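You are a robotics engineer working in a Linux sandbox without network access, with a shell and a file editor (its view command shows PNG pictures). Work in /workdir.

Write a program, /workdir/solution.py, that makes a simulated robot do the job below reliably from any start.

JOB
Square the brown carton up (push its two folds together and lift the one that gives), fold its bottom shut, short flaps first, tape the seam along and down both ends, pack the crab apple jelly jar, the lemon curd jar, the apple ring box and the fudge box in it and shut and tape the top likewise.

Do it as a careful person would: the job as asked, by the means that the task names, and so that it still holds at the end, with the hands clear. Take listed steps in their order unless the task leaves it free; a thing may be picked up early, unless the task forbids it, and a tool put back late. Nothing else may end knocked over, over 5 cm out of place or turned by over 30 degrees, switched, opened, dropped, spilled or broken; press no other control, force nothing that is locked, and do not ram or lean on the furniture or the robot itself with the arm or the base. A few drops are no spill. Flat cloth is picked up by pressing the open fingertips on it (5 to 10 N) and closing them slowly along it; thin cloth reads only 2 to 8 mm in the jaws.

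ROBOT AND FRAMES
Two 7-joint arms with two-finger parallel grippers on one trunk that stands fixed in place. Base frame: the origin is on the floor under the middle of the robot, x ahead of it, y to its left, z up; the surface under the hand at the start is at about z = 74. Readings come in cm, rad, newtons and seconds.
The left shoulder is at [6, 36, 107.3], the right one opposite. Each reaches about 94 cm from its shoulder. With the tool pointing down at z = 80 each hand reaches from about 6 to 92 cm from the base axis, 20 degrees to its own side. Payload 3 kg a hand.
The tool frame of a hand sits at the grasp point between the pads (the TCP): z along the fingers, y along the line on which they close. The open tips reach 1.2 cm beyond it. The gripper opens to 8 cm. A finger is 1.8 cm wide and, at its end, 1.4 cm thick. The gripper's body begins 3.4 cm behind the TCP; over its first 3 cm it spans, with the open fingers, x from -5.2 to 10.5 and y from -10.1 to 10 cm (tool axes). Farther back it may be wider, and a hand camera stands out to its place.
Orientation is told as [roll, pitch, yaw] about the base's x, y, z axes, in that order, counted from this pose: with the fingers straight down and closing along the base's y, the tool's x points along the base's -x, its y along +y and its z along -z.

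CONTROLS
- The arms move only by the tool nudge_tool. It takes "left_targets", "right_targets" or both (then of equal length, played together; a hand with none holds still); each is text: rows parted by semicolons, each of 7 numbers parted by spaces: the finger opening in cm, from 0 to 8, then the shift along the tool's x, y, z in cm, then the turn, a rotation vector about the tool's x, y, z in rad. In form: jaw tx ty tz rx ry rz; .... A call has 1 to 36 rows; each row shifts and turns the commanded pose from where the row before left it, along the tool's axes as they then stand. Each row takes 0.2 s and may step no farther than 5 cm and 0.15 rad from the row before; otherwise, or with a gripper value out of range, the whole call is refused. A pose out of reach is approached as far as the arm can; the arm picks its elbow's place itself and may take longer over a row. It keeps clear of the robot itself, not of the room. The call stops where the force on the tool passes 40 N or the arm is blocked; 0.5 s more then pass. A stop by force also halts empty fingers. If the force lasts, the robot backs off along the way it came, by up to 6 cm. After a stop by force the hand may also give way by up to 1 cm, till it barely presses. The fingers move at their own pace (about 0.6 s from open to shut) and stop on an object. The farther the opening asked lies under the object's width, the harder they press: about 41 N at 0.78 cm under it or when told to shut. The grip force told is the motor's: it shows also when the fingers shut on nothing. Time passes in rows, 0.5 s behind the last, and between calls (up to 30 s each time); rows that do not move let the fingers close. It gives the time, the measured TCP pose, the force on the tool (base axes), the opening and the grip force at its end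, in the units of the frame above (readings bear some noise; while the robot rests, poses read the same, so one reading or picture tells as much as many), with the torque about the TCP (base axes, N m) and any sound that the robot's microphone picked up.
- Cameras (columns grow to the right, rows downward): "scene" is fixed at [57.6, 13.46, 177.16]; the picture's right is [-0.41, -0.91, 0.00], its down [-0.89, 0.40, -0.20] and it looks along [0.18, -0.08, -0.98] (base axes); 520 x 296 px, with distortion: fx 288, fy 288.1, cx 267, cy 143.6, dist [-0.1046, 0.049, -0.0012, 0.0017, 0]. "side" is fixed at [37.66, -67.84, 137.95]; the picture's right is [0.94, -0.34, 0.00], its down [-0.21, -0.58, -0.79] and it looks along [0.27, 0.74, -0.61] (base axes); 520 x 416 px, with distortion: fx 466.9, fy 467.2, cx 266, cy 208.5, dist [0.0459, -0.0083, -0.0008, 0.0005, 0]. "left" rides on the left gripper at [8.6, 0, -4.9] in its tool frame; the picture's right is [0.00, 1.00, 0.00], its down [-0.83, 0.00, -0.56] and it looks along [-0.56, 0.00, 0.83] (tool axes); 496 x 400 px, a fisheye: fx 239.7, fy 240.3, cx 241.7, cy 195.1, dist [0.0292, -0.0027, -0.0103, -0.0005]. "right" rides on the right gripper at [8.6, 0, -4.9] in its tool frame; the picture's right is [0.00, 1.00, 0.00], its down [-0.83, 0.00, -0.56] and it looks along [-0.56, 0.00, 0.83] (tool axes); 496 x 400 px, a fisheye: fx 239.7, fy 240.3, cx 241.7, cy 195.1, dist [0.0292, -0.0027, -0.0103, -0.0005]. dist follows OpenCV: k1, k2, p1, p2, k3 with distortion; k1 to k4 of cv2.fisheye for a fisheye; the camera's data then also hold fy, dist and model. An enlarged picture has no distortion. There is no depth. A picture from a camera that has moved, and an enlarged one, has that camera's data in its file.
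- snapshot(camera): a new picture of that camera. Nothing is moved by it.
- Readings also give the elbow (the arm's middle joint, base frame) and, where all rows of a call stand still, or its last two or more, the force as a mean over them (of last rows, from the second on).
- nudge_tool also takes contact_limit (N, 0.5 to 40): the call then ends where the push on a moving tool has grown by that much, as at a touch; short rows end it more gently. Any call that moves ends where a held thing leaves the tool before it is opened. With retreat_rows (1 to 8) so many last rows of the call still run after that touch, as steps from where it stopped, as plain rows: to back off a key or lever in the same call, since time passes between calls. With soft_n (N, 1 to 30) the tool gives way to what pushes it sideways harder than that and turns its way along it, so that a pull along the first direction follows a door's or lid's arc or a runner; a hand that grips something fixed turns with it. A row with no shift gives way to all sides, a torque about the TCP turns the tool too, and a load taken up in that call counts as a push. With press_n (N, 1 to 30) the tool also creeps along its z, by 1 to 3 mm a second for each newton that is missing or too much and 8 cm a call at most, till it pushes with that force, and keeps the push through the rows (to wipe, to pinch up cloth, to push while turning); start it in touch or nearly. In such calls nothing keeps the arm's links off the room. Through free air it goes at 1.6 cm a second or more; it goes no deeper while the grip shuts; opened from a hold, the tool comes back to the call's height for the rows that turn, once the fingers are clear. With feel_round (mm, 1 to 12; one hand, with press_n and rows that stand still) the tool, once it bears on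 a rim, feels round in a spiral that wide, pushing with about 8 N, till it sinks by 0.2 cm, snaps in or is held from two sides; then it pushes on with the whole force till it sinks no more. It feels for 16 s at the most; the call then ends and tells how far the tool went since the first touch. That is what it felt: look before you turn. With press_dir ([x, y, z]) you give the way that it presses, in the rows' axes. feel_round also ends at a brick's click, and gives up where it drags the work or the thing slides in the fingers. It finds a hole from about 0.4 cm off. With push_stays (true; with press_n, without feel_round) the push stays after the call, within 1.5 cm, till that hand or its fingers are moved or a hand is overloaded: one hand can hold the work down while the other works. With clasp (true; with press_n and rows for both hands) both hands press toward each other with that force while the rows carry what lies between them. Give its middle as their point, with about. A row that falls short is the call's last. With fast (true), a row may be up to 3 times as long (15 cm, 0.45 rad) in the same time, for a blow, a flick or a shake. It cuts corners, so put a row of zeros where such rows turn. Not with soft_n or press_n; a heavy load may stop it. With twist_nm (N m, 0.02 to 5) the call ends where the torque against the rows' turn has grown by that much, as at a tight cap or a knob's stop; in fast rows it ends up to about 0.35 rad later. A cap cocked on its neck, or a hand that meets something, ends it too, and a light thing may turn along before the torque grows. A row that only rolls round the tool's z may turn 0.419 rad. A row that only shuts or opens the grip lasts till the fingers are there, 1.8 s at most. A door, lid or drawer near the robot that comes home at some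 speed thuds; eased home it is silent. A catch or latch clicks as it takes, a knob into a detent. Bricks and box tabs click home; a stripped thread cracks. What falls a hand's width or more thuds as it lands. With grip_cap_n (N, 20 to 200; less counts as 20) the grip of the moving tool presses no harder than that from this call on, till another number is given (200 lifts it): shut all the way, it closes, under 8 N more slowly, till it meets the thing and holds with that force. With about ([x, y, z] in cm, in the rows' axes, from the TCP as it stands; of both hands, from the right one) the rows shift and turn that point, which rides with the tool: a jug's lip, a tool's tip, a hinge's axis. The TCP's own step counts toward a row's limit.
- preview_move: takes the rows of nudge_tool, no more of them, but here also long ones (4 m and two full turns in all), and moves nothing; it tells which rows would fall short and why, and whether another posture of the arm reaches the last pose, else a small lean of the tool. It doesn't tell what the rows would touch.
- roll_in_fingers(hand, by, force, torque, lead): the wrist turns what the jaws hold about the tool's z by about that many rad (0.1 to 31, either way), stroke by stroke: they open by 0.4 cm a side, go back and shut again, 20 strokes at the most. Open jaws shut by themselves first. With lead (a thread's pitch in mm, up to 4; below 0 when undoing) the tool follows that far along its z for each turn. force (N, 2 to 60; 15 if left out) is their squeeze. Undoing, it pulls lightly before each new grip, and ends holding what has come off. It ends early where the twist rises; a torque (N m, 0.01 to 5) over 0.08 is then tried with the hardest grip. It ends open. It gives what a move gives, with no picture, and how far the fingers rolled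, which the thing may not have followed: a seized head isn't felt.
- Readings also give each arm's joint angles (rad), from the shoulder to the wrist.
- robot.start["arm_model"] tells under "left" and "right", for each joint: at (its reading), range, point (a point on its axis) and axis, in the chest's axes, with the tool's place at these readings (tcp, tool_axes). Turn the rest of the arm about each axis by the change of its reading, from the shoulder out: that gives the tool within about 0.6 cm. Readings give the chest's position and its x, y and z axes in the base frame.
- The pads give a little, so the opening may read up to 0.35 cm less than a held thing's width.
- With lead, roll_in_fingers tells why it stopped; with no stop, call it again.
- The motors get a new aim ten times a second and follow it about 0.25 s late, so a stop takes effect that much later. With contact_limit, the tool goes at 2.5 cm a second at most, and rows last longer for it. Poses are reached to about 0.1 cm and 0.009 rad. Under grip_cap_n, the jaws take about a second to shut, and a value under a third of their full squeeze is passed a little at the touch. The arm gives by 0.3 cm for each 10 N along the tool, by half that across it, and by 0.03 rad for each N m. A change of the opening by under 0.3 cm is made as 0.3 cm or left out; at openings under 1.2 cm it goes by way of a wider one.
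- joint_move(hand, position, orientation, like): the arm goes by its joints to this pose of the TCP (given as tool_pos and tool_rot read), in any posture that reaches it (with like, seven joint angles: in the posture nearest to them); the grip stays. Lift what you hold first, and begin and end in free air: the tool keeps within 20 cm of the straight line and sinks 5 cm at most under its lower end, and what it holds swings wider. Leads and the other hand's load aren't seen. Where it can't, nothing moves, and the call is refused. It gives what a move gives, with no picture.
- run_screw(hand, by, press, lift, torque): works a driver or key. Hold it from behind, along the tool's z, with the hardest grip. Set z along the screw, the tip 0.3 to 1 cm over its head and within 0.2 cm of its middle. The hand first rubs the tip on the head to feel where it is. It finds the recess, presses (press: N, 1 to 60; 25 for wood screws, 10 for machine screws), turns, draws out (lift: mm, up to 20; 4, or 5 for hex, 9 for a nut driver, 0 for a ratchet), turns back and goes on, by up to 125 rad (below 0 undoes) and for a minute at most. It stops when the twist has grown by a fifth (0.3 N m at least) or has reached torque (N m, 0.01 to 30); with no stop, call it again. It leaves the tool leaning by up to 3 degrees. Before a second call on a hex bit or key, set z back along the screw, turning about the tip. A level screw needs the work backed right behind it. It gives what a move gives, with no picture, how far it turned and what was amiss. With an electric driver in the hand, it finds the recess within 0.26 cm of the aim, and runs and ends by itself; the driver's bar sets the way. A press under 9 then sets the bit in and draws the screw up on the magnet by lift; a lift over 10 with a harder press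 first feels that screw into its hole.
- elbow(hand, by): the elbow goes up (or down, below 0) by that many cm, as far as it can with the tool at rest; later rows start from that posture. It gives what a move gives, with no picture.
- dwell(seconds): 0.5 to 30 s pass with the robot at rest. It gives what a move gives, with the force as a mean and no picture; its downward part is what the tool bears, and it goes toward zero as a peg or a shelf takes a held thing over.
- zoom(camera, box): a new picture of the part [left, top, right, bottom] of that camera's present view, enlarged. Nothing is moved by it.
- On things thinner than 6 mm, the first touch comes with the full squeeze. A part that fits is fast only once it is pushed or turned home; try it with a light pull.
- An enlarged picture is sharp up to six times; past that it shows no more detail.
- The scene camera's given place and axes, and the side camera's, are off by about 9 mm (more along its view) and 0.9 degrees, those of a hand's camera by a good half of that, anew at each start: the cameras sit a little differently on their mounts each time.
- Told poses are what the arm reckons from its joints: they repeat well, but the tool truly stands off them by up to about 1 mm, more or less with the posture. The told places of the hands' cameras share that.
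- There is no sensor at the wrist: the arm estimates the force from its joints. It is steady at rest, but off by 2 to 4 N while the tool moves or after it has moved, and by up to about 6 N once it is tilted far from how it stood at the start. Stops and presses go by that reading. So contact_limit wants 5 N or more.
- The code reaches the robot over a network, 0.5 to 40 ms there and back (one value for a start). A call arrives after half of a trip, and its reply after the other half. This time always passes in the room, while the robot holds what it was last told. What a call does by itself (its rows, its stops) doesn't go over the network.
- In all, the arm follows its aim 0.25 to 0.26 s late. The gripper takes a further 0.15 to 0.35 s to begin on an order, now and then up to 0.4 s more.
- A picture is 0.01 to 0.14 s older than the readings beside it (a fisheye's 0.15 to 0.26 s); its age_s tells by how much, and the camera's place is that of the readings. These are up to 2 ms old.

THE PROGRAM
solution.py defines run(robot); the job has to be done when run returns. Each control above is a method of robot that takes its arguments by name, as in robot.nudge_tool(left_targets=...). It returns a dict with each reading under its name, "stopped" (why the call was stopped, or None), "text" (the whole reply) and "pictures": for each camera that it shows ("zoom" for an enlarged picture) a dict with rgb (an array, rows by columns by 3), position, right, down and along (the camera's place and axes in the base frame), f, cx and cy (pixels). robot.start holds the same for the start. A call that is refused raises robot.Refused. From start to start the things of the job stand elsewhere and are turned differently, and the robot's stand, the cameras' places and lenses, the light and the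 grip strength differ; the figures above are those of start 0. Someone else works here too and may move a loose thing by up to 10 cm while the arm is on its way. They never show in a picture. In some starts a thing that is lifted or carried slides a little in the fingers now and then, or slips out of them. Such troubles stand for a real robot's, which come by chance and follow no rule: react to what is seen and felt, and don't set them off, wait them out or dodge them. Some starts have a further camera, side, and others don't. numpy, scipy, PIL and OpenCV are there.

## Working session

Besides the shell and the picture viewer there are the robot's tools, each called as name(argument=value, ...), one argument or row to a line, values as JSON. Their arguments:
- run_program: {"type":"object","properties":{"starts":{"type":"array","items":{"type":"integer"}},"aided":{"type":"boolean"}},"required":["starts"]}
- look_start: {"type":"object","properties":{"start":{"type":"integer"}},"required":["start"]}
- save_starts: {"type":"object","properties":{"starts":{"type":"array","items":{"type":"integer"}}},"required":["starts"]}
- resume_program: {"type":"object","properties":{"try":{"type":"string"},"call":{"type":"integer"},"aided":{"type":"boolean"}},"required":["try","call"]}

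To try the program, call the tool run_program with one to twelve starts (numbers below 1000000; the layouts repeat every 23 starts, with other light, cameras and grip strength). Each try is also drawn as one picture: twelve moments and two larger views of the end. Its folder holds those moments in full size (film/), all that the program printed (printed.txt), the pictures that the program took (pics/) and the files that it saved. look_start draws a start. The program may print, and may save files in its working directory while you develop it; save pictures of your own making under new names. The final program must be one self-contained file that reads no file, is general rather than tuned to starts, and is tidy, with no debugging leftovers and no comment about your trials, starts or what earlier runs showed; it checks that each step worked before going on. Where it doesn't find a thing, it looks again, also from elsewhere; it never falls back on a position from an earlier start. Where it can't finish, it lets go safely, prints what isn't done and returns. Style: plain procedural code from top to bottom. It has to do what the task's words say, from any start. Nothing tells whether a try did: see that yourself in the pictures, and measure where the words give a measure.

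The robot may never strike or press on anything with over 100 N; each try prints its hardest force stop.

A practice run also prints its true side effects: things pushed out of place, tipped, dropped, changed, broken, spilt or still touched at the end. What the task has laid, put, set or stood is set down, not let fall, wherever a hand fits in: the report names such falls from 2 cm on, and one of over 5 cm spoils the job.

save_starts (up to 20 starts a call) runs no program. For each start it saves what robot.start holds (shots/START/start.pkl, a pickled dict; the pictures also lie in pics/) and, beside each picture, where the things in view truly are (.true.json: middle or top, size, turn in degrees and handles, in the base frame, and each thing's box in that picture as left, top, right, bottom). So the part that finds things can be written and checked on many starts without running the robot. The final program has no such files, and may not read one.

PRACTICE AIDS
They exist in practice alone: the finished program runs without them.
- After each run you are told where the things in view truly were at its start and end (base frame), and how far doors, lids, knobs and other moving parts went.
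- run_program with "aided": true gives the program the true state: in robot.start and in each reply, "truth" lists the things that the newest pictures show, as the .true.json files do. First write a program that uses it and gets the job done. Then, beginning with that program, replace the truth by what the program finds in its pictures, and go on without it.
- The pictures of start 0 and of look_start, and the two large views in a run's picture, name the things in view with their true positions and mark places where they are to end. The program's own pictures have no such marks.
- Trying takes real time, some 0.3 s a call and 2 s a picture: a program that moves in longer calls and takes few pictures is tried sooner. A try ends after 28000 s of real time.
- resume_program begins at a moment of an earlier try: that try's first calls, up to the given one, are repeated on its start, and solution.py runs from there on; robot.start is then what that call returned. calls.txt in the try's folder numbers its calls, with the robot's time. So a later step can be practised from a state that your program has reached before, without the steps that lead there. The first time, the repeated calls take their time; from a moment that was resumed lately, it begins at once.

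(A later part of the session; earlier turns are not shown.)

View /tmp/a.png

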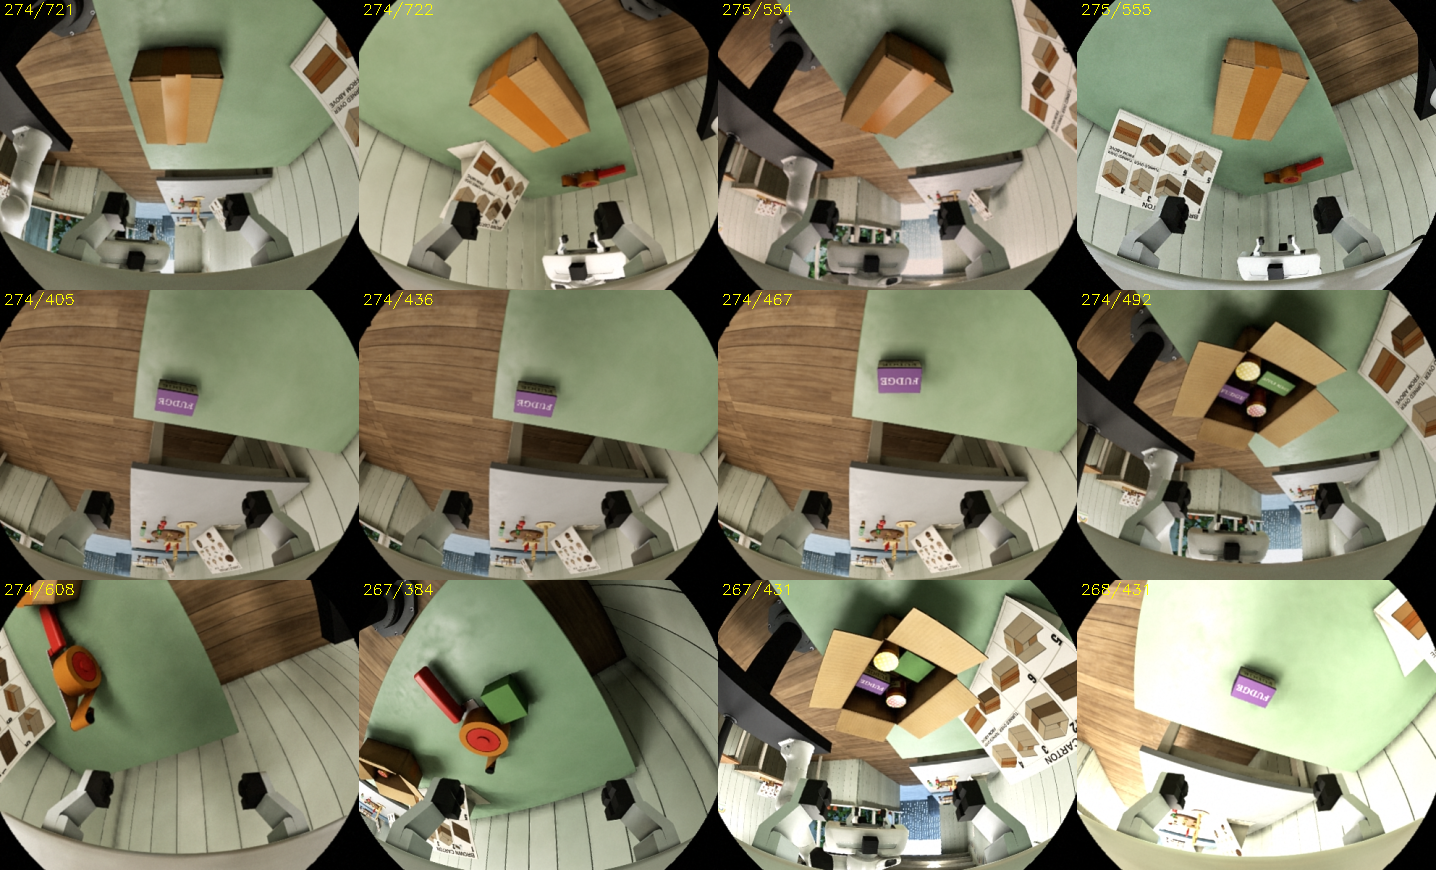

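run_program(
  starts=[277,278,279,280,281,282,283,284,285,286,287,288],
  aided=false,
)

```text
start 277: the program ran to its end; ended at 1173 s after 537 calls; force stops 0; side effects: none; picture: runs/111_start277/film.png
truly, at the start (base frame, cm): brown carton middle [70.0, 3.7, 74.2], turned -77.0 degrees; crab apple jelly jar middle [73.1, 24.5, 77.1], turned -38.0 degrees; brown carton inside top [65.9, 2.7, 81.8], turned -77.0 degrees; lemon curd jar middle [84.3, -23.4, 77.1], turned 99.0 degrees; apple ring box middle [90.6, 13.6, 77.0], turned -57.0 degrees; fudge box middle [76.0, -29.7, 76.0], turned -94.0 degrees; brown carton back bottom flap middle [65.0, -12.9, 75.1], turned to 0.0 degrees (shut 90.0, open 0.0); brown carton right bottom flap middle [66.1, -15.7, 74.4], turned to -0.0 degrees (shut 90.0, open 0.0); brown carton left bottom flap middle [61.2, 4.7, 74.8], turned to 0.0 degrees (shut 90.0, open 0.0); brown carton front bottom flap middle [61.6, 1.7, 74.2], turned to 0.0 degrees (shut 90.0, open 0.0); brown carton left wall middle [69.3, 6.6, 74.8], turned to 2.0 degrees (shut 90.0, open 0.0); brown carton back wall middle [73.4, -10.9, 75.1], turned to 178.0 degrees (shut 90.0, open 0.0); brown carton right wall middle [74.1, -13.9, 74.4], turned to 2.0 degrees (shut 90.0, open 0.0)
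truly, at the end (base frame, cm): brown carton middle [72.8, -6.5, 79.0], turned -141.0 degrees; crab apple jelly jar middle [66.5, -7.0, 77.8], turned -43.0 degrees; brown carton inside top [68.0, -0.5, 74.8], turned -141.0 degrees; lemon curd jar middle [68.7, 5.6, 77.8], turned -138.0 degrees; apple ring box middle [73.2, 0.1, 77.7], turned -51.0 degrees; fudge box middle [62.3, -1.7, 76.7], turned -52.0 degrees; brown carton right top flap middle [62.3, -4.9, 83.4], turned to 89.7 degrees (shut 90.0, open 0.0); brown carton right wall middle [59.4, -7.4, 79.0], turned to 87.5 degrees (shut 90.0, open 0.0); brown carton back top flap middle [65.1, 2.1, 83.8], turned to 89.9 degrees (shut 90.0, open 0.0); brown carton back wall middle [62.8, 5.1, 79.0], turned to 92.5 degrees (shut 90.0, open 0.0); brown carton front top flap middle [70.5, -3.6, 83.8], turned to 90.0 degrees (shut 90.0, open 0.0); brown carton left top flap middle [73.3, 3.4, 83.4], turned to 89.7 degrees (shut 90.0, open 0.0); brown carton right bottom flap middle [62.3, -4.9, 74.5], turned to 89.7 degrees (shut 90.0, open 0.0); brown carton left wall middle [76.1, 5.9, 79.0], turned to 87.5 degrees (shut 90.0, open 0.0); brown carton back bottom flap middle [65.1, 2.1, 74.2], turned to 90.0 degrees (shut 90.0, open 0.0); brown carton front bottom flap middle [70.5, -3.6, 74.2], turned to 90.0 degrees (shut 90.0, open 0.0)
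truly, parts that move: brown carton back bottom flap turns from 90 (shut) to 0 (open) degrees: 0 at the start, -1.2 to 90.3 on the way, 90 at the end; brown carton right bottom flap turns from 90 (shut) to 0 (open) degrees: -0 at the start, -0 to 115.4 on the way, 89.7 at the end; brown carton left bottom flap turns from 90 (shut) to 0 (open) degrees: 0 at the start, 0 to 114.3 on the way, 89.7 at the end; brown carton front bottom flap turns from 90 (shut) to 0 (open) degrees: 0 at the start, -0.7 to 90.3 on the way, 90 at the end; brown carton left wall turns from 90 (shut) to 0 (open) degrees: 2 at the start, 2 to 135 on the way, 87.5 at the end; brown carton back wall turns from 90 (shut) to 0 (open) degrees: 178 at the start, 45 to 178 on the way, 92.5 at the end; brown carton right wall turns from 90 (shut) to 0 (open) degrees: 2 at the start, 2 to 135 on the way, 87.5 at the end; brown carton left top flap turns from 90 (shut) to 0 (open) degrees: 0 at the start, -123 to 104.2 on the way, 89.7 at the end
Trouble: a move did not finish: stopped in row 10 (left hand): the held thing left the tool; the commanded pose is now the measured one
The carton is packed and taped.

start 278: the program ran to its end; ended at 1038 s after 465 calls; force stops 0; side effects: none; picture: runs/111_start278/film.png
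truly, at the start (base frame, cm): crab apple jelly jar middle [66.5, 19.1, 77.1], turned 17.0 degrees; brown carton inside top [64.0, 1.2, 81.8], turned -89.0 degrees; lemon curd jar middle [60.1, -30.5, 77.1], turned 2.0 degrees; apple ring box middle [80.1, 22.2, 77.0], turned 148.0 degrees; fudge box middle [68.5, -36.3, 76.0], turned -151.0 degrees; brown carton back bottom flap middle [59.8, -13.9, 75.1], turned to 0.0 degrees (shut 90.0, open 0.0); brown carton right wall middle [68.5, -16.8, 74.4], turned to 2.0 degrees (shut 90.0, open 0.0); brown carton back wall middle [68.4, -13.7, 75.1], turned to 178.0 degrees (shut 90.0, open 0.0); brown carton back top flap middle [77.0, -13.6, 75.1], turned to 0.0 degrees (shut 90.0, open 0.0); brown carton front bottom flap middle [59.6, 1.1, 74.2], turned to 0.0 degrees (shut 90.0, open 0.0); brown carton left bottom flap middle [59.9, 4.2, 74.8], turned to 0.0 degrees (shut 90.0, open 0.0); brown carton left wall middle [68.1, 4.3, 74.8], turned to 2.0 degrees (shut 90.0, open 0.0); red tape gun middle [72.2, 37.7, 76.9], turned -1.0 degrees; brown carton front top flap middle [76.8, 1.4, 74.2], turned to 0.0 degrees (shut 90.0, open 0.0); brown carton left top flap middle [76.4, 4.4, 74.8], turned to 0.0 degrees (shut 90.0, open 0.0)
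truly, at the end (base frame, cm): brown carton middle [74.0, -6.0, 79.0], turned -139.0 degrees; crab apple jelly jar middle [67.5, -6.7, 77.8], turned 8.0 degrees; brown carton inside top [69.0, -0.2, 74.8], turned -139.0 degrees; lemon curd jar middle [69.6, 5.7, 77.8], turned 121.0 degrees; apple ring box middle [73.7, 0.9, 77.7], turned 131.0 degrees; fudge box middle [62.9, -1.6, 76.7], turned -49.0 degrees; brown carton right top flap middle [63.4, -4.8, 83.4], turned to 89.9 degrees (shut 90.0, open 0.0); brown carton right wall middle [60.7, -7.4, 79.0], turned to 87.5 degrees (shut 90.0, open 0.0); red tape gun middle [72.6, 37.8, 76.9], turned 1.0 degrees; brown carton back top flap middle [66.0, 2.3, 83.8], turned to 90.2 degrees (shut 90.0, open 0.0); brown carton back wall middle [63.5, 5.2, 79.0], turned to 92.5 degrees (shut 90.0, open 0.0); brown carton front top flap middle [71.5, -3.1, 83.8], turned to 90.2 degrees (shut 90.0, open 0.0); brown carton left top flap middle [74.0, 3.9, 83.4], turned to 89.9 degrees (shut 90.0, open 0.0); brown carton left wall middle [76.8, 6.6, 79.0], turned to 87.5 degrees (shut 90.0, open 0.0); brown carton back bottom flap middle [66.0, 2.3, 74.2], turned to 90.0 degrees (shut 90.0, open 0.0); brown carton front bottom flap middle [71.5, -3.1, 74.2], turned to 90.0 degrees (shut 90.0, open 0.0)
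truly, parts that move: brown carton back bottom flap turns from 90 (shut) to 0 (open) degrees: 0 at the start, -1.5 to 90.3 on the way, 90 at the end; brown carton right wall turns from 90 (shut) to 0 (open) degrees: 2 at the start, 2 to 135 on the way, 87.5 at the end; brown carton back wall turns from 90 (shut) to 0 (open) degrees: 178 at the start, 45 to 178 on the way, 92.5 at the end; brown carton back top flap turns from 90 (shut) to 0 (open) degrees: 0 at the start, -126.6 to 90.3 on the way, 90.2 at the end; brown carton front bottom flap turns from 90 (shut) to 0 (open) degrees: 0 at the start, -0.8 to 90.3 on the way, 90 at the end; brown carton left bottom flap turns from 90 (shut) to 0 (open) degrees: 0 at the start, 0 to 113.1 on the way, 89.7 at the end; brown carton left wall turns from 90 (shut) to 0 (open) degrees: 2 at the start, 2 to 135 on the way, 87.5 at the end; brown carton front top flap turns from 90 (shut) to 0 (open) degrees: 0 at the start, -125.6 to 90.3 on the way, 90.2 at the end
The carton is packed and taped.

start 279: the program ran to its end; ended at 1067 s after 481 calls; force stops 0; side effects: none; picture: runs/111_start279/film.png
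truly, at the start (base frame, cm): brown carton middle [69.4, 0.6, 74.2], turned -80.0 degrees; crab apple jelly jar middle [64.4, 20.7, 77.1], turned -54.0 degrees; brown carton inside top [65.2, -0.1, 81.8], turned -80.0 degrees; lemon curd jar middle [57.2, -19.0, 77.1], turned -113.0 degrees; apple ring box middle [90.8, 7.8, 77.0], turned -140.0 degrees; fudge box middle [77.3, -34.1, 76.0], turned 75.0 degrees; brown carton back bottom flap middle [63.3, -15.6, 75.1], turned to 0.0 degrees (shut 90.0, open 0.0); brown carton back wall middle [71.8, -14.2, 75.1], turned to 178.0 degrees (shut 90.0, open 0.0); brown carton left bottom flap middle [60.7, 2.2, 74.8], turned to 0.0 degrees (shut 90.0, open 0.0); brown carton left wall middle [68.9, 3.6, 74.8], turned to 2.0 degrees (shut 90.0, open 0.0); red tape gun middle [76.1, 36.6, 76.9], turned -2.0 degrees; brown carton front bottom flap middle [60.8, -0.8, 74.2], turned to 0.0 degrees (shut 90.0, open 0.0); brown carton left top flap middle [77.0, 4.9, 74.8], turned to 0.0 degrees (shut 90.0, open 0.0); brown carton back top flap middle [80.4, -12.8, 75.1], turned to 0.0 degrees (shut 90.0, open 0.0); brown carton front top flap middle [77.9, 2.0, 74.2], turned to 0.0 degrees (shut 90.0, open 0.0)
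truly, at the end (base frame, cm): brown carton middle [73.1, -6.5, 79.0], turned -140.0 degrees; crab apple jelly jar middle [66.8, -7.2, 77.8], turned -66.0 degrees; brown carton inside top [68.2, -0.6, 74.8], turned -140.0 degrees; lemon curd jar middle [69.1, 5.3, 77.8], turned -8.0 degrees; apple ring box middle [73.3, 0.0, 77.7], turned 129.0 degrees; fudge box middle [62.4, -1.8, 76.7], turned 129.0 degrees; brown carton right top flap middle [62.5, -5.1, 83.4], turned to 89.7 degrees (shut 90.0, open 0.0); brown carton right wall middle [59.7, -7.6, 79.0], turned to 87.5 degrees (shut 90.0, open 0.0); brown carton back top flap middle [65.2, 2.0, 83.8], turned to 89.9 degrees (shut 90.0, open 0.0); brown carton front top flap middle [70.6, -3.6, 83.8], turned to 90.0 degrees (shut 90.0, open 0.0); brown carton back wall middle [62.8, 4.9, 79.0], turned to 92.5 degrees (shut 90.0, open 0.0); red tape gun middle [76.7, 36.4, 76.9], turned 0.0 degrees; brown carton left top flap middle [73.3, 3.5, 83.4], turned to 89.7 degrees (shut 90.0, open 0.0); brown carton left wall middle [76.2, 6.0, 79.0], turned to 87.5 degrees (shut 90.0, open 0.0); brown carton back bottom flap middle [65.2, 2.0, 74.2], turned to 90.0 degrees (shut 90.0, open 0.0); brown carton front bottom flap middle [70.6, -3.6, 74.2], turned to 90.0 degrees (shut 90.0, open 0.0)
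truly, parts that move: brown carton back bottom flap turns from 90 (shut) to 0 (open) degrees: 0 at the start, -1.4 to 90.3 on the way, 90 at the end; brown carton back wall turns from 90 (shut) to 0 (open) degrees: 178 at the start, 45 to 178 on the way, 92.5 at the end; brown carton left bottom flap turns from 90 (shut) to 0 (open) degrees: 0 at the start, 0 to 113.6 on the way, 89.7 at the end; brown carton left wall turns from 90 (shut) to 0 (open) degrees: 2 at the start, 2 to 135 on the way, 87.5 at the end; brown carton front bottom flap turns from 90 (shut) to 0 (open) degrees: 0 at the start, -2.3 to 90.3 on the way, 90 at the end; brown carton left top flap turns from 90 (shut) to 0 (open) degrees: 0 at the start, -124.1 to 104 on the way, 89.7 at the end; brown carton back top flap turns from 90 (shut) to 0 (open) degrees: 0 at the start, -126.4 to 90.3 on the way, 89.9 at the end; brown carton front top flap turns from 90 (shut) to 0 (open) degrees: 0 at the start, -124.1 to 90.3 on the way, 90 at the end
The carton is packed and taped.

start 280: the program ran to its end; ended at 1270 s after 570 calls; force stops 0; side effects: none; picture: runs/111_start280/film.png
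truly, at the start (base frame, cm): crab apple jelly jar middle [62.3, 26.0, 77.1], turned -99.0 degrees; brown carton inside top [68.8, 7.5, 81.8], turned -90.0 degrees; lemon curd jar middle [77.6, -30.7, 77.1], turned 172.0 degrees; apple ring box middle [74.1, 24.9, 77.0], turned 61.0 degrees; fudge box middle [72.2, -22.8, 76.0], turned 150.0 degrees; brown carton back bottom flap middle [64.4, -7.5, 75.1], turned to 0.0 degrees (shut 90.0, open 0.0); brown carton right bottom flap middle [64.8, -10.5, 74.4], turned to -0.0 degrees (shut 90.0, open 0.0); brown carton left bottom flap middle [64.8, 10.5, 74.8], turned to 0.0 degrees (shut 90.0, open 0.0); red tape gun middle [72.9, 38.8, 76.9], turned 0.0 degrees; brown carton front bottom flap middle [64.4, 7.5, 74.2], turned to 0.0 degrees (shut 90.0, open 0.0); brown carton back wall middle [73.0, -7.5, 75.1], turned to 178.0 degrees (shut 90.0, open 0.0); brown carton left wall middle [73.0, 10.5, 74.8], turned to 2.0 degrees (shut 90.0, open 0.0); brown carton left top flap middle [81.2, 10.5, 74.8], turned to 0.0 degrees (shut 90.0, open 0.0); brown carton back top flap middle [81.6, -7.5, 75.1], turned to 0.0 degrees (shut 90.0, open 0.0); brown carton front top flap middle [81.6, 7.5, 74.2], turned to 0.0 degrees (shut 90.0, open 0.0)
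truly, at the end (base frame, cm): brown carton middle [75.0, -14.4, 79.0], turned -90.0 degrees; brown carton inside top [67.3, -14.4, 74.8], turned -90.0 degrees; lemon curd jar middle [63.4, -10.0, 77.8], turned -9.0 degrees; apple ring box middle [69.8, -10.1, 77.7], turned 0.0 degrees; fudge box middle [64.4, -19.7, 76.7], turned -1.0 degrees; brown carton right top flap middle [67.2, -21.6, 83.4], turned to 89.7 degrees (shut 90.0, open 0.0); brown carton back top flap middle [63.5, -15.0, 83.8], turned to 90.0 degrees (shut 90.0, open 0.0); brown carton right wall middle [67.3, -25.4, 79.0], turned to 87.5 degrees (shut 90.0, open 0.0); brown carton front top flap middle [71.2, -14.4, 83.8], turned to 90.0 degrees (shut 90.0, open 0.0); brown carton back wall middle [59.7, -15.0, 79.0], turned to 92.5 degrees (shut 90.0, open 0.0); brown carton left top flap middle [67.5, -7.9, 83.4], turned to 89.7 degrees (shut 90.0, open 0.0); brown carton right bottom flap middle [67.2, -21.6, 74.5], turned to 89.7 degrees (shut 90.0, open 0.0); brown carton back bottom flap middle [63.5, -15.0, 74.2], turned to 90.0 degrees (shut 90.0, open 0.0); red tape gun middle [74.1, 39.6, 76.9], turned 2.0 degrees; brown carton front bottom flap middle [71.2, -14.4, 74.2], turned to 90.0 degrees (shut 90.0, open 0.0); brown carton left wall middle [67.4, -4.0, 79.0], turned to 87.5 degrees (shut 90.0, open 0.0)
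truly, parts that move: brown carton back bottom flap turns from 90 (shut) to 0 (open) degrees: 0 at the start, -1.5 to 90.3 on the way, 90 at the end; brown carton right bottom flap turns from 90 (shut) to 0 (open) degrees: -0 at the start, -0 to 115.5 on the way, 89.7 at the end; brown carton left bottom flap turns from 90 (shut) to 0 (open) degrees: 0 at the start, 0 to 114 on the way, 89.7 at the end; brown carton front bottom flap turns from 90 (shut) to 0 (open) degrees: 0 at the start, -0.7 to 90.3 on the way, 90 at the end; brown carton back wall turns from 90 (shut) to 0 (open) degrees: 178 at the start, 45 to 178 on the way, 92.5 at the end; brown carton left wall turns from 90 (shut) to 0 (open) degrees: 2 at the start, 2 to 135 on the way, 87.5 at the end; brown carton left top flap turns from 90 (shut) to 0 (open) degrees: 0 at the start, -124.3 to 103.5 on the way, 89.7 at the end; brown carton back top flap turns from 90 (shut) to 0 (open) degrees: 0 at the start, -126.7 to 90.3 on the way, 90 at the end
Trouble: a move did not finish: stopped in row 23 (left hand): the held thing left the tool; the commanded pose is now the measured one
Trouble: a move did not finish: stopped in row 22 (left hand): the held thing left the tool; the commanded pose is now the measured one
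The carton is packed and taped.

start 281: the program ran to its end; ended at 1043 s after 465 calls; force stops 0; side effects: none; picture: runs/111_start281/film.png
truly, at the start (base frame, cm): brown carton middle [72.9, -4.6, 74.2], turned -102.0 degrees; crab apple jelly jar middle [57.1, 5.3, 77.1], turned -129.0 degrees; brown carton inside top [68.8, -3.7, 81.8], turned -102.0 degrees; lemon curd jar middle [59.4, -34.0, 77.1], turned -142.0 degrees; apple ring box middle [69.9, 14.6, 77.0], turned -57.0 degrees; fudge box middle [67.7, -44.7, 76.0], turned 44.0 degrees; brown carton left bottom flap middle [65.5, 0.1, 74.8], turned to 0.0 degrees (shut 90.0, open 0.0); brown carton front bottom flap middle [64.4, -2.8, 74.2], turned to 0.0 degrees (shut 90.0, open 0.0); brown carton left wall middle [73.5, -1.7, 74.8], turned to 2.0 degrees (shut 90.0, open 0.0); brown carton back bottom flap middle [61.2, -17.4, 75.1], turned to 0.0 degrees (shut 90.0, open 0.0); brown carton back wall middle [69.7, -19.2, 75.1], turned to 178.0 degrees (shut 90.0, open 0.0); brown carton left top flap middle [81.6, -3.4, 74.8], turned to 0.0 degrees (shut 90.0, open 0.0); brown carton front top flap middle [81.3, -6.5, 74.2], turned to 0.0 degrees (shut 90.0, open 0.0); red tape gun middle [79.5, 31.5, 76.9], turned 15.0 degrees
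truly, at the end (base frame, cm): brown carton middle [74.2, -5.6, 79.0], turned -138.0 degrees; crab apple jelly jar middle [67.9, -6.6, 77.8], turned -112.0 degrees; brown carton inside top [69.1, 0.0, 74.8], turned -138.0 degrees; lemon curd jar middle [69.6, 5.9, 77.8], turned -15.0 degrees; apple ring box middle [74.4, 0.8, 77.7], turned -47.0 degrees; fudge box middle [63.1, -1.7, 76.7], turned 132.0 degrees; brown carton right top flap middle [63.7, -4.7, 83.4], turned to 89.7 degrees (shut 90.0, open 0.0); brown carton right wall middle [60.9, -7.4, 79.0], turned to 87.5 degrees (shut 90.0, open 0.0); brown carton back top flap middle [66.0, 2.5, 83.8], turned to 90.0 degrees (shut 90.0, open 0.0); brown carton back wall middle [63.4, 5.3, 79.0], turned to 92.5 degrees (shut 90.0, open 0.0); brown carton front top flap middle [71.7, -2.8, 83.8], turned to 90.0 degrees (shut 90.0, open 0.0); brown carton left top flap middle [74.0, 4.3, 83.4], turned to 89.7 degrees (shut 90.0, open 0.0); red tape gun middle [79.8, 31.8, 76.9], turned 17.0 degrees; brown carton left wall middle [76.7, 7.0, 79.0], turned to 87.5 degrees (shut 90.0, open 0.0); brown carton back bottom flap middle [66.0, 2.5, 74.2], turned to 90.0 degrees (shut 90.0, open 0.0); brown carton left bottom flap middle [74.0, 4.3, 74.5], turned to 89.7 degrees (shut 90.0, open 0.0)
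truly, parts that move: brown carton left bottom flap turns from 90 (shut) to 0 (open) degrees: 0 at the start, 0 to 114 on the way, 89.7 at the end; brown carton front bottom flap turns from 90 (shut) to 0 (open) degrees: 0 at the start, -2.2 to 90.3 on the way, 90 at the end; brown carton left wall turns from 90 (shut) to 0 (open) degrees: 2 at the start, 2 to 135 on the way, 87.5 at the end; brown carton back bottom flap turns from 90 (shut) to 0 (open) degrees: 0 at the start, -1.5 to 90.3 on the way, 90 at the end; brown carton back wall turns from 90 (shut) to 0 (open) degrees: 178 at the start, 45 to 178 on the way, 92.5 at the end; brown carton left top flap turns from 90 (shut) to 0 (open) degrees: 0 at the start, -123.7 to 102.7 on the way, 89.7 at the end; brown carton front top flap turns from 90 (shut) to 0 (open) degrees: 0 at the start, -125.5 to 90.2 on the way, 90 at the end; brown carton back top flap turns from 90 (shut) to 0 (open) degrees: 0 at the start, -125.1 to 90.2 on the way, 90 at the end
The carton is packed and taped.

start 282: the program ran to its end; ended at 1025 s after 452 calls; force stops 0; side effects: none; picture: runs/111_start282/film.png
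truly, at the start (base frame, cm): brown carton middle [73.1, 16.9, 74.2], turned -83.0 degrees; crab apple jelly jar middle [53.3, 22.6, 77.1], turned -68.0 degrees; brown carton inside top [69.0, 16.4, 81.8], turned -83.0 degrees; lemon curd jar middle [61.5, -12.7, 77.1], turned -172.0 degrees; apple ring box middle [65.3, 38.0, 77.0], turned 84.0 degrees; fudge box middle [72.8, -14.8, 76.0], turned -88.0 degrees; brown carton back bottom flap middle [66.3, 1.0, 75.1], turned to 0.0 degrees (shut 90.0, open 0.0); brown carton left bottom flap middle [64.6, 19.0, 74.8], turned to 0.0 degrees (shut 90.0, open 0.0); brown carton back wall middle [74.9, 2.0, 75.1], turned to 178.0 degrees (shut 90.0, open 0.0); brown carton left wall middle [72.8, 19.9, 74.8], turned to 2.0 degrees (shut 90.0, open 0.0); brown carton front bottom flap middle [64.6, 15.9, 74.2], turned to 0.0 degrees (shut 90.0, open 0.0); brown carton back top flap middle [83.4, 3.0, 75.1], turned to 0.0 degrees (shut 90.0, open 0.0); brown carton left top flap middle [81.0, 20.9, 74.8], turned to 0.0 degrees (shut 90.0, open 0.0); red tape gun middle [85.4, 50.4, 76.9], turned 9.0 degrees; brown carton front top flap middle [81.7, 17.9, 74.2], turned to 0.0 degrees (shut 90.0, open 0.0)
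truly, at the end (base frame, cm): brown carton middle [73.0, -6.6, 79.0], turned -141.0 degrees; crab apple jelly jar middle [66.7, -7.0, 77.8], turned -78.0 degrees; brown carton inside top [68.2, -0.6, 74.8], turned -141.0 degrees; lemon curd jar middle [68.9, 5.3, 77.8], turned -72.0 degrees; apple ring box middle [73.4, -0.3, 77.7], turned -52.0 degrees; fudge box middle [62.2, -1.7, 76.7], turned -52.0 degrees; brown carton right top flap middle [62.5, -4.9, 83.4], turned to 89.8 degrees (shut 90.0, open 0.0); brown carton right wall middle [59.6, -7.4, 79.0], turned to 87.5 degrees (shut 90.0, open 0.0); brown carton back top flap middle [65.3, 2.1, 83.8], turned to 90.1 degrees (shut 90.0, open 0.0); brown carton front top flap middle [70.6, -3.6, 83.8], turned to 90.1 degrees (shut 90.0, open 0.0); brown carton back wall middle [62.9, 5.0, 79.0], turned to 92.5 degrees (shut 90.0, open 0.0); brown carton left top flap middle [73.4, 3.4, 83.4], turned to 89.8 degrees (shut 90.0, open 0.0); brown carton left wall middle [76.3, 5.9, 79.0], turned to 87.5 degrees (shut 90.0, open 0.0); brown carton back bottom flap middle [65.3, 2.1, 74.2], turned to 90.0 degrees (shut 90.0, open 0.0); brown carton front bottom flap middle [70.6, -3.6, 74.2], turned to 90.0 degrees (shut 90.0, open 0.0); brown carton left bottom flap middle [73.4, 3.4, 74.5], turned to 89.7 degrees (shut 90.0, open 0.0)
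truly, parts that move: brown carton back bottom flap turns from 90 (shut) to 0 (open) degrees: 0 at the start, -1.5 to 90.3 on the way, 90 at the end; brown carton left bottom flap turns from 90 (shut) to 0 (open) degrees: 0 at the start, 0 to 113.4 on the way, 89.7 at the end; brown carton back wall turns from 90 (shut) to 0 (open) degrees: 178 at the start, 45 to 178 on the way, 92.5 at the end; brown carton left wall turns from 90 (shut) to 0 (open) degrees: 2 at the start, 2 to 135 on the way, 87.5 at the end; brown carton front bottom flap turns from 90 (shut) to 0 (open) degrees: 0 at the start, -0.8 to 90.3 on the way, 90 at the end; brown carton back top flap turns from 90 (shut) to 0 (open) degrees: 0 at the start, -126.2 to 90.2 on the way, 90.1 at the end; brown carton left top flap turns from 90 (shut) to 0 (open) degrees: 0 at the start, -124 to 104.1 on the way, 89.8 at the end; brown carton front top flap turns from 90 (shut) to 0 (open) degrees: 0 at the start, -126 to 90.3 on the way, 90.1 at the end
The carton is packed and taped.

start 283: the program ran to its end; ended at 1053 s after 466 calls; force stops 0; side effects: none; picture: runs/111_start283/film.png
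truly, at the start (base frame, cm): brown carton middle [71.0, 1.0, 74.2], turned -80.0 degrees; crab apple jelly jar middle [59.2, 18.8, 77.1], turned -79.0 degrees; brown carton inside top [66.9, 0.3, 81.8], turned -80.0 degrees; lemon curd jar middle [84.0, -28.2, 77.1], turned 51.0 degrees; apple ring box middle [69.8, 17.9, 77.0], turned 44.0 degrees; fudge box middle [71.9, -42.3, 76.0], turned 120.0 degrees; brown carton left bottom flap middle [62.4, 2.6, 74.8], turned to 0.0 degrees (shut 90.0, open 0.0); brown carton left wall middle [70.5, 4.0, 74.8], turned to 2.0 degrees (shut 90.0, open 0.0); brown carton back bottom flap middle [65.1, -15.2, 75.1], turned to 0.0 degrees (shut 90.0, open 0.0); red tape gun middle [77.1, 35.1, 76.9], turned -22.0 degrees; brown carton front bottom flap middle [62.5, -0.4, 74.2], turned to 0.0 degrees (shut 90.0, open 0.0); brown carton left top flap middle [78.6, 5.4, 74.8], turned to 0.0 degrees (shut 90.0, open 0.0); brown carton back wall middle [73.6, -13.7, 75.1], turned to 178.0 degrees (shut 90.0, open 0.0); brown carton front top flap middle [79.5, 2.5, 74.2], turned to 0.0 degrees (shut 90.0, open 0.0)
truly, at the end (base frame, cm): brown carton middle [73.4, -6.3, 79.0], turned -140.0 degrees; crab apple jelly jar middle [67.1, -6.8, 77.8], turned -84.0 degrees; brown carton inside top [68.5, -0.4, 74.8], turned -140.0 degrees; lemon curd jar middle [69.2, 5.7, 77.8], turned 169.0 degrees; apple ring box middle [73.5, 0.3, 77.7], turned -51.0 degrees; fudge box middle [62.2, -1.7, 76.7], turned -51.0 degrees; brown carton right top flap middle [62.9, -4.9, 83.4], turned to 89.7 degrees (shut 90.0, open 0.0); brown carton right wall middle [60.0, -7.4, 79.0], turned to 87.5 degrees (shut 90.0, open 0.0); brown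 carton back top flap middle [65.5, 2.2, 83.8], turned to 90.0 degrees (shut 90.0, open 0.0); brown carton back wall middle [63.1, 5.1, 79.0], turned to 92.5 degrees (shut 90.0, open 0.0); brown carton front top flap middle [71.0, -3.3, 83.8], turned to 90.0 degrees (shut 90.0, open 0.0); red tape gun middle [77.5, 35.2, 76.9], turned -19.0 degrees; brown carton left top flap middle [73.6, 3.7, 83.4], turned to 89.7 degrees (shut 90.0, open 0.0); brown carton left wall middle [76.4, 6.3, 79.0], turned to 87.5 degrees (shut 90.0, open 0.0); brown carton back bottom flap middle [65.5, 2.2, 74.2], turned to 90.0 degrees (shut 90.0, open 0.0); brown carton front bottom flap middle [71.0, -3.3, 74.2], turned to 90.0 degrees (shut 90.0, open 0.0)
truly, parts that move: brown carton left bottom flap turns from 90 (shut) to 0 (open) degrees: 0 at the start, 0 to 114.4 on the way, 89.7 at the end; brown carton left wall turns from 90 (shut) to 0 (open) degrees: 2 at the start, 2 to 135 on the way, 87.5 at the end; brown carton back bottom flap turns from 90 (shut) to 0 (open) degrees: 0 at the start, -1.5 to 90.3 on the way, 90 at the end; brown carton front bottom flap turns from 90 (shut) to 0 (open) degrees: 0 at the start, -1.7 to 90.4 on the way, 90 at the end; brown carton left top flap turns from 90 (shut) to 0 (open) degrees: 0 at the start, -124.1 to 103.7 on the way, 89.7 at the end; brown carton back wall turns from 90 (shut) to 0 (open) degrees: 178 at the start, 45 to 178 on the way, 92.5 at the end; brown carton front top flap turns from 90 (shut) to 0 (open) degrees: 0 at the start, -124.9 to 90.2 on the way, 90 at the end; brown carton back top flap turns from 90 (shut) to 0 (open) degrees: 0 at the start, -126.6 to 90.2 on the way, 90 at the end
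The carton is packed and taped.

start 284: the program ran to its end; ended at 1166 s after 540 calls; force stops 0; side effects: none; picture: runs/111_start284/film.png
truly, at the start (base frame, cm): brown carton middle [72.4, 6.5, 74.2], turned -89.0 degrees; crab apple jelly jar middle [65.0, 28.1, 77.1], turned -50.0 degrees; brown carton inside top [68.2, 6.5, 81.8], turned -89.0 degrees; lemon curd jar middle [72.6, -29.3, 77.1], turned -41.0 degrees; apple ring box middle [90.3, 26.2, 77.0], turned 1.0 degrees; fudge box middle [89.9, -23.3, 76.0], turned 60.0 degrees; brown carton back bottom flap middle [64.0, -8.6, 75.1], turned to 0.0 degrees (shut 90.0, open 0.0); brown carton back wall middle [72.6, -8.4, 75.1], turned to 178.0 degrees (shut 90.0, open 0.0); brown carton left bottom flap middle [64.1, 9.4, 74.8], turned to 0.0 degrees (shut 90.0, open 0.0); brown carton back top flap middle [81.2, -8.3, 75.1], turned to 0.0 degrees (shut 90.0, open 0.0); brown carton front bottom flap middle [63.8, 6.4, 74.2], turned to 0.0 degrees (shut 90.0, open 0.0); brown carton left wall middle [72.4, 9.6, 74.8], turned to 2.0 degrees (shut 90.0, open 0.0); brown carton front top flap middle [81.0, 6.7, 74.2], turned to 0.0 degrees (shut 90.0, open 0.0); brown carton left top flap middle [80.6, 9.7, 74.8], turned to 0.0 degrees (shut 90.0, open 0.0)
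truly, at the end (base frame, cm): brown carton middle [74.0, -6.5, 79.0], turned -140.0 degrees; crab apple jelly jar middle [67.4, -7.2, 77.8], turned -48.0 degrees; brown carton inside top [69.1, -0.6, 74.8], turned -140.0 degrees; lemon curd jar middle [69.7, 5.2, 77.8], turned 78.0 degrees; apple ring box middle [73.9, -0.1, 77.7], turned -50.0 degrees; fudge box middle [62.7, -2.2, 76.7], turned 130.0 degrees; brown carton right top flap middle [63.5, -5.1, 83.4], turned to 89.7 degrees (shut 90.0, open 0.0); brown carton right wall middle [60.6, -7.7, 79.0], turned to 87.5 degrees (shut 90.0, open 0.0); brown carton back top flap middle [66.1, 1.9, 83.8], turned to 89.8 degrees (shut 90.0, open 0.0); brown carton back wall middle [63.6, 4.8, 79.0], turned to 92.5 degrees (shut 90.0, open 0.0); brown carton front top flap middle [71.5, -3.6, 83.8], turned to 89.9 degrees (shut 90.0, open 0.0); red tape gun middle [76.6, 41.4, 76.9], turned -2.0 degrees; brown carton left top flap middle [74.2, 3.5, 83.4], turned to 89.7 degrees (shut 90.0, open 0.0); brown carton left wall middle [77.0, 6.0, 79.0], turned to 87.5 degrees (shut 90.0, open 0.0); brown carton back bottom flap middle [66.1, 1.9, 74.2], turned to 90.0 degrees (shut 90.0, open 0.0); brown carton front bottom flap middle [71.5, -3.6, 74.2], turned to 90.0 degrees (shut 90.0, open 0.0)
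truly, parts that move: brown carton back bottom flap turns from 90 (shut) to 0 (open) degrees: 0 at the start, -2.4 to 90.3 on the way, 90 at the end; brown carton back wall turns from 90 (shut) to 0 (open) degrees: 178 at the start, 45 to 178 on the way, 92.5 at the end; brown carton left bottom flap turns from 90 (shut) to 0 (open) degrees: 0 at the start, 0 to 112.6 on the way, 89.7 at the end; brown carton back top flap turns from 90 (shut) to 0 (open) degrees: 0 at the start, -126.1 to 90.3 on the way, 89.8 at the end; brown carton front bottom flap turns from 90 (shut) to 0 (open) degrees: 0 at the start, -0.9 to 90.3 on the way, 90 at the end; brown carton left wall turns from 90 (shut) to 0 (open) degrees: 2 at the start, 2 to 135 on the way, 87.5 at the end; brown carton front top flap turns from 90 (shut) to 0 (open) degrees: 0 at the start, -126.7 to 90.3 on the way, 89.9 at the end; brown carton left top flap turns from 90 (shut) to 0 (open) degrees: 0 at the start, -124.9 to 101.8 on the way, 89.7 at the end
Trouble: a move did not finish: stopped in row 4 (right hand): the held thing left the tool; the commanded pose is now the measured one
Trouble: a move did not finish: stopped in row 1 (right hand): the held thing left the tool; the commanded pose is now the measured one
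The carton is packed and taped.

start 285: the program ran to its end; ended at 1054 s after 465 calls; force stops 0; side effects: none; picture: runs/111_start285/film.png
truly, at the start (base frame, cm): crab apple jelly jar middle [72.7, 26.3, 77.1], turned 41.0 degrees; brown carton inside top [64.2, 5.9, 81.8], turned -87.0 degrees; lemon curd jar middle [61.5, -22.2, 77.1], turned 28.0 degrees; apple ring box middle [58.9, 24.0, 77.0], turned -86.0 degrees; fudge box middle [73.7, -23.5, 76.0], turned 1.0 degrees; brown carton back bottom flap middle [60.6, -9.3, 75.1], turned to 0.0 degrees (shut 90.0, open 0.0); brown carton back wall middle [69.2, -8.8, 75.1], turned to 178.0 degrees (shut 90.0, open 0.0); brown carton right wall middle [69.3, -11.8, 74.4], turned to 2.0 degrees (shut 90.0, open 0.0); brown carton front bottom flap middle [59.8, 5.7, 74.2], turned to 0.0 degrees (shut 90.0, open 0.0); brown carton back top flap middle [77.8, -8.3, 75.1], turned to 0.0 degrees (shut 90.0, open 0.0); brown carton right top flap middle [77.6, -11.4, 74.4], turned to -0.0 degrees (shut 90.0, open 0.0); brown carton left bottom flap middle [60.0, 8.7, 74.8], turned to 0.0 degrees (shut 90.0, open 0.0); brown carton left wall middle [68.2, 9.2, 74.8], turned to 2.0 degrees (shut 90.0, open 0.0); red tape gun middle [75.6, 43.4, 76.9], turned 8.0 degrees; brown carton front top flap middle [77.0, 6.6, 74.2], turned to 0.0 degrees (shut 90.0, open 0.0); brown carton left top flap middle [76.5, 9.6, 74.8], turned to 0.0 degrees (shut 90.0, open 0.0)
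truly, at the end (base frame, cm): brown carton middle [74.2, -6.0, 79.0], turned -138.0 degrees; crab apple jelly jar middle [67.8, -6.8, 77.8], turned 23.0 degrees; brown carton inside top [69.1, -0.3, 74.8], turned -138.0 degrees; lemon curd jar middle [69.7, 5.9, 77.8], turned 140.0 degrees; apple ring box middle [74.4, 0.6, 77.7], turned -48.0 degrees; fudge box middle [62.9, -1.7, 76.7], turned 131.0 degrees; brown carton right top flap middle [63.6, -5.0, 83.4], turned to 89.7 degrees (shut 90.0, open 0.0); brown carton right wall middle [60.9, -7.6, 79.0], turned to 87.5 degrees (shut 90.0, open 0.0); brown carton back top flap middle [66.0, 2.2, 83.8], turned to 90.0 degrees (shut 90.0, open 0.0); brown carton back wall middle [63.5, 5.0, 79.0], turned to 92.5 degrees (shut 90.0, open 0.0); brown carton front top flap middle [71.6, -3.2, 83.8], turned to 90.0 degrees (shut 90.0, open 0.0); brown carton left top flap middle [74.1, 4.0, 83.4], turned to 89.7 degrees (shut 90.0, open 0.0); red tape gun middle [75.5, 43.6, 76.9], turned 10.0 degrees; brown carton left wall middle [76.8, 6.6, 79.0], turned to 87.5 degrees (shut 90.0, open 0.0); brown carton back bottom flap middle [66.0, 2.2, 74.2], turned to 90.0 degrees (shut 90.0, open 0.0); brown carton front bottom flap middle [71.6, -3.2, 74.2], turned to 90.0 degrees (shut 90.0, open 0.0)
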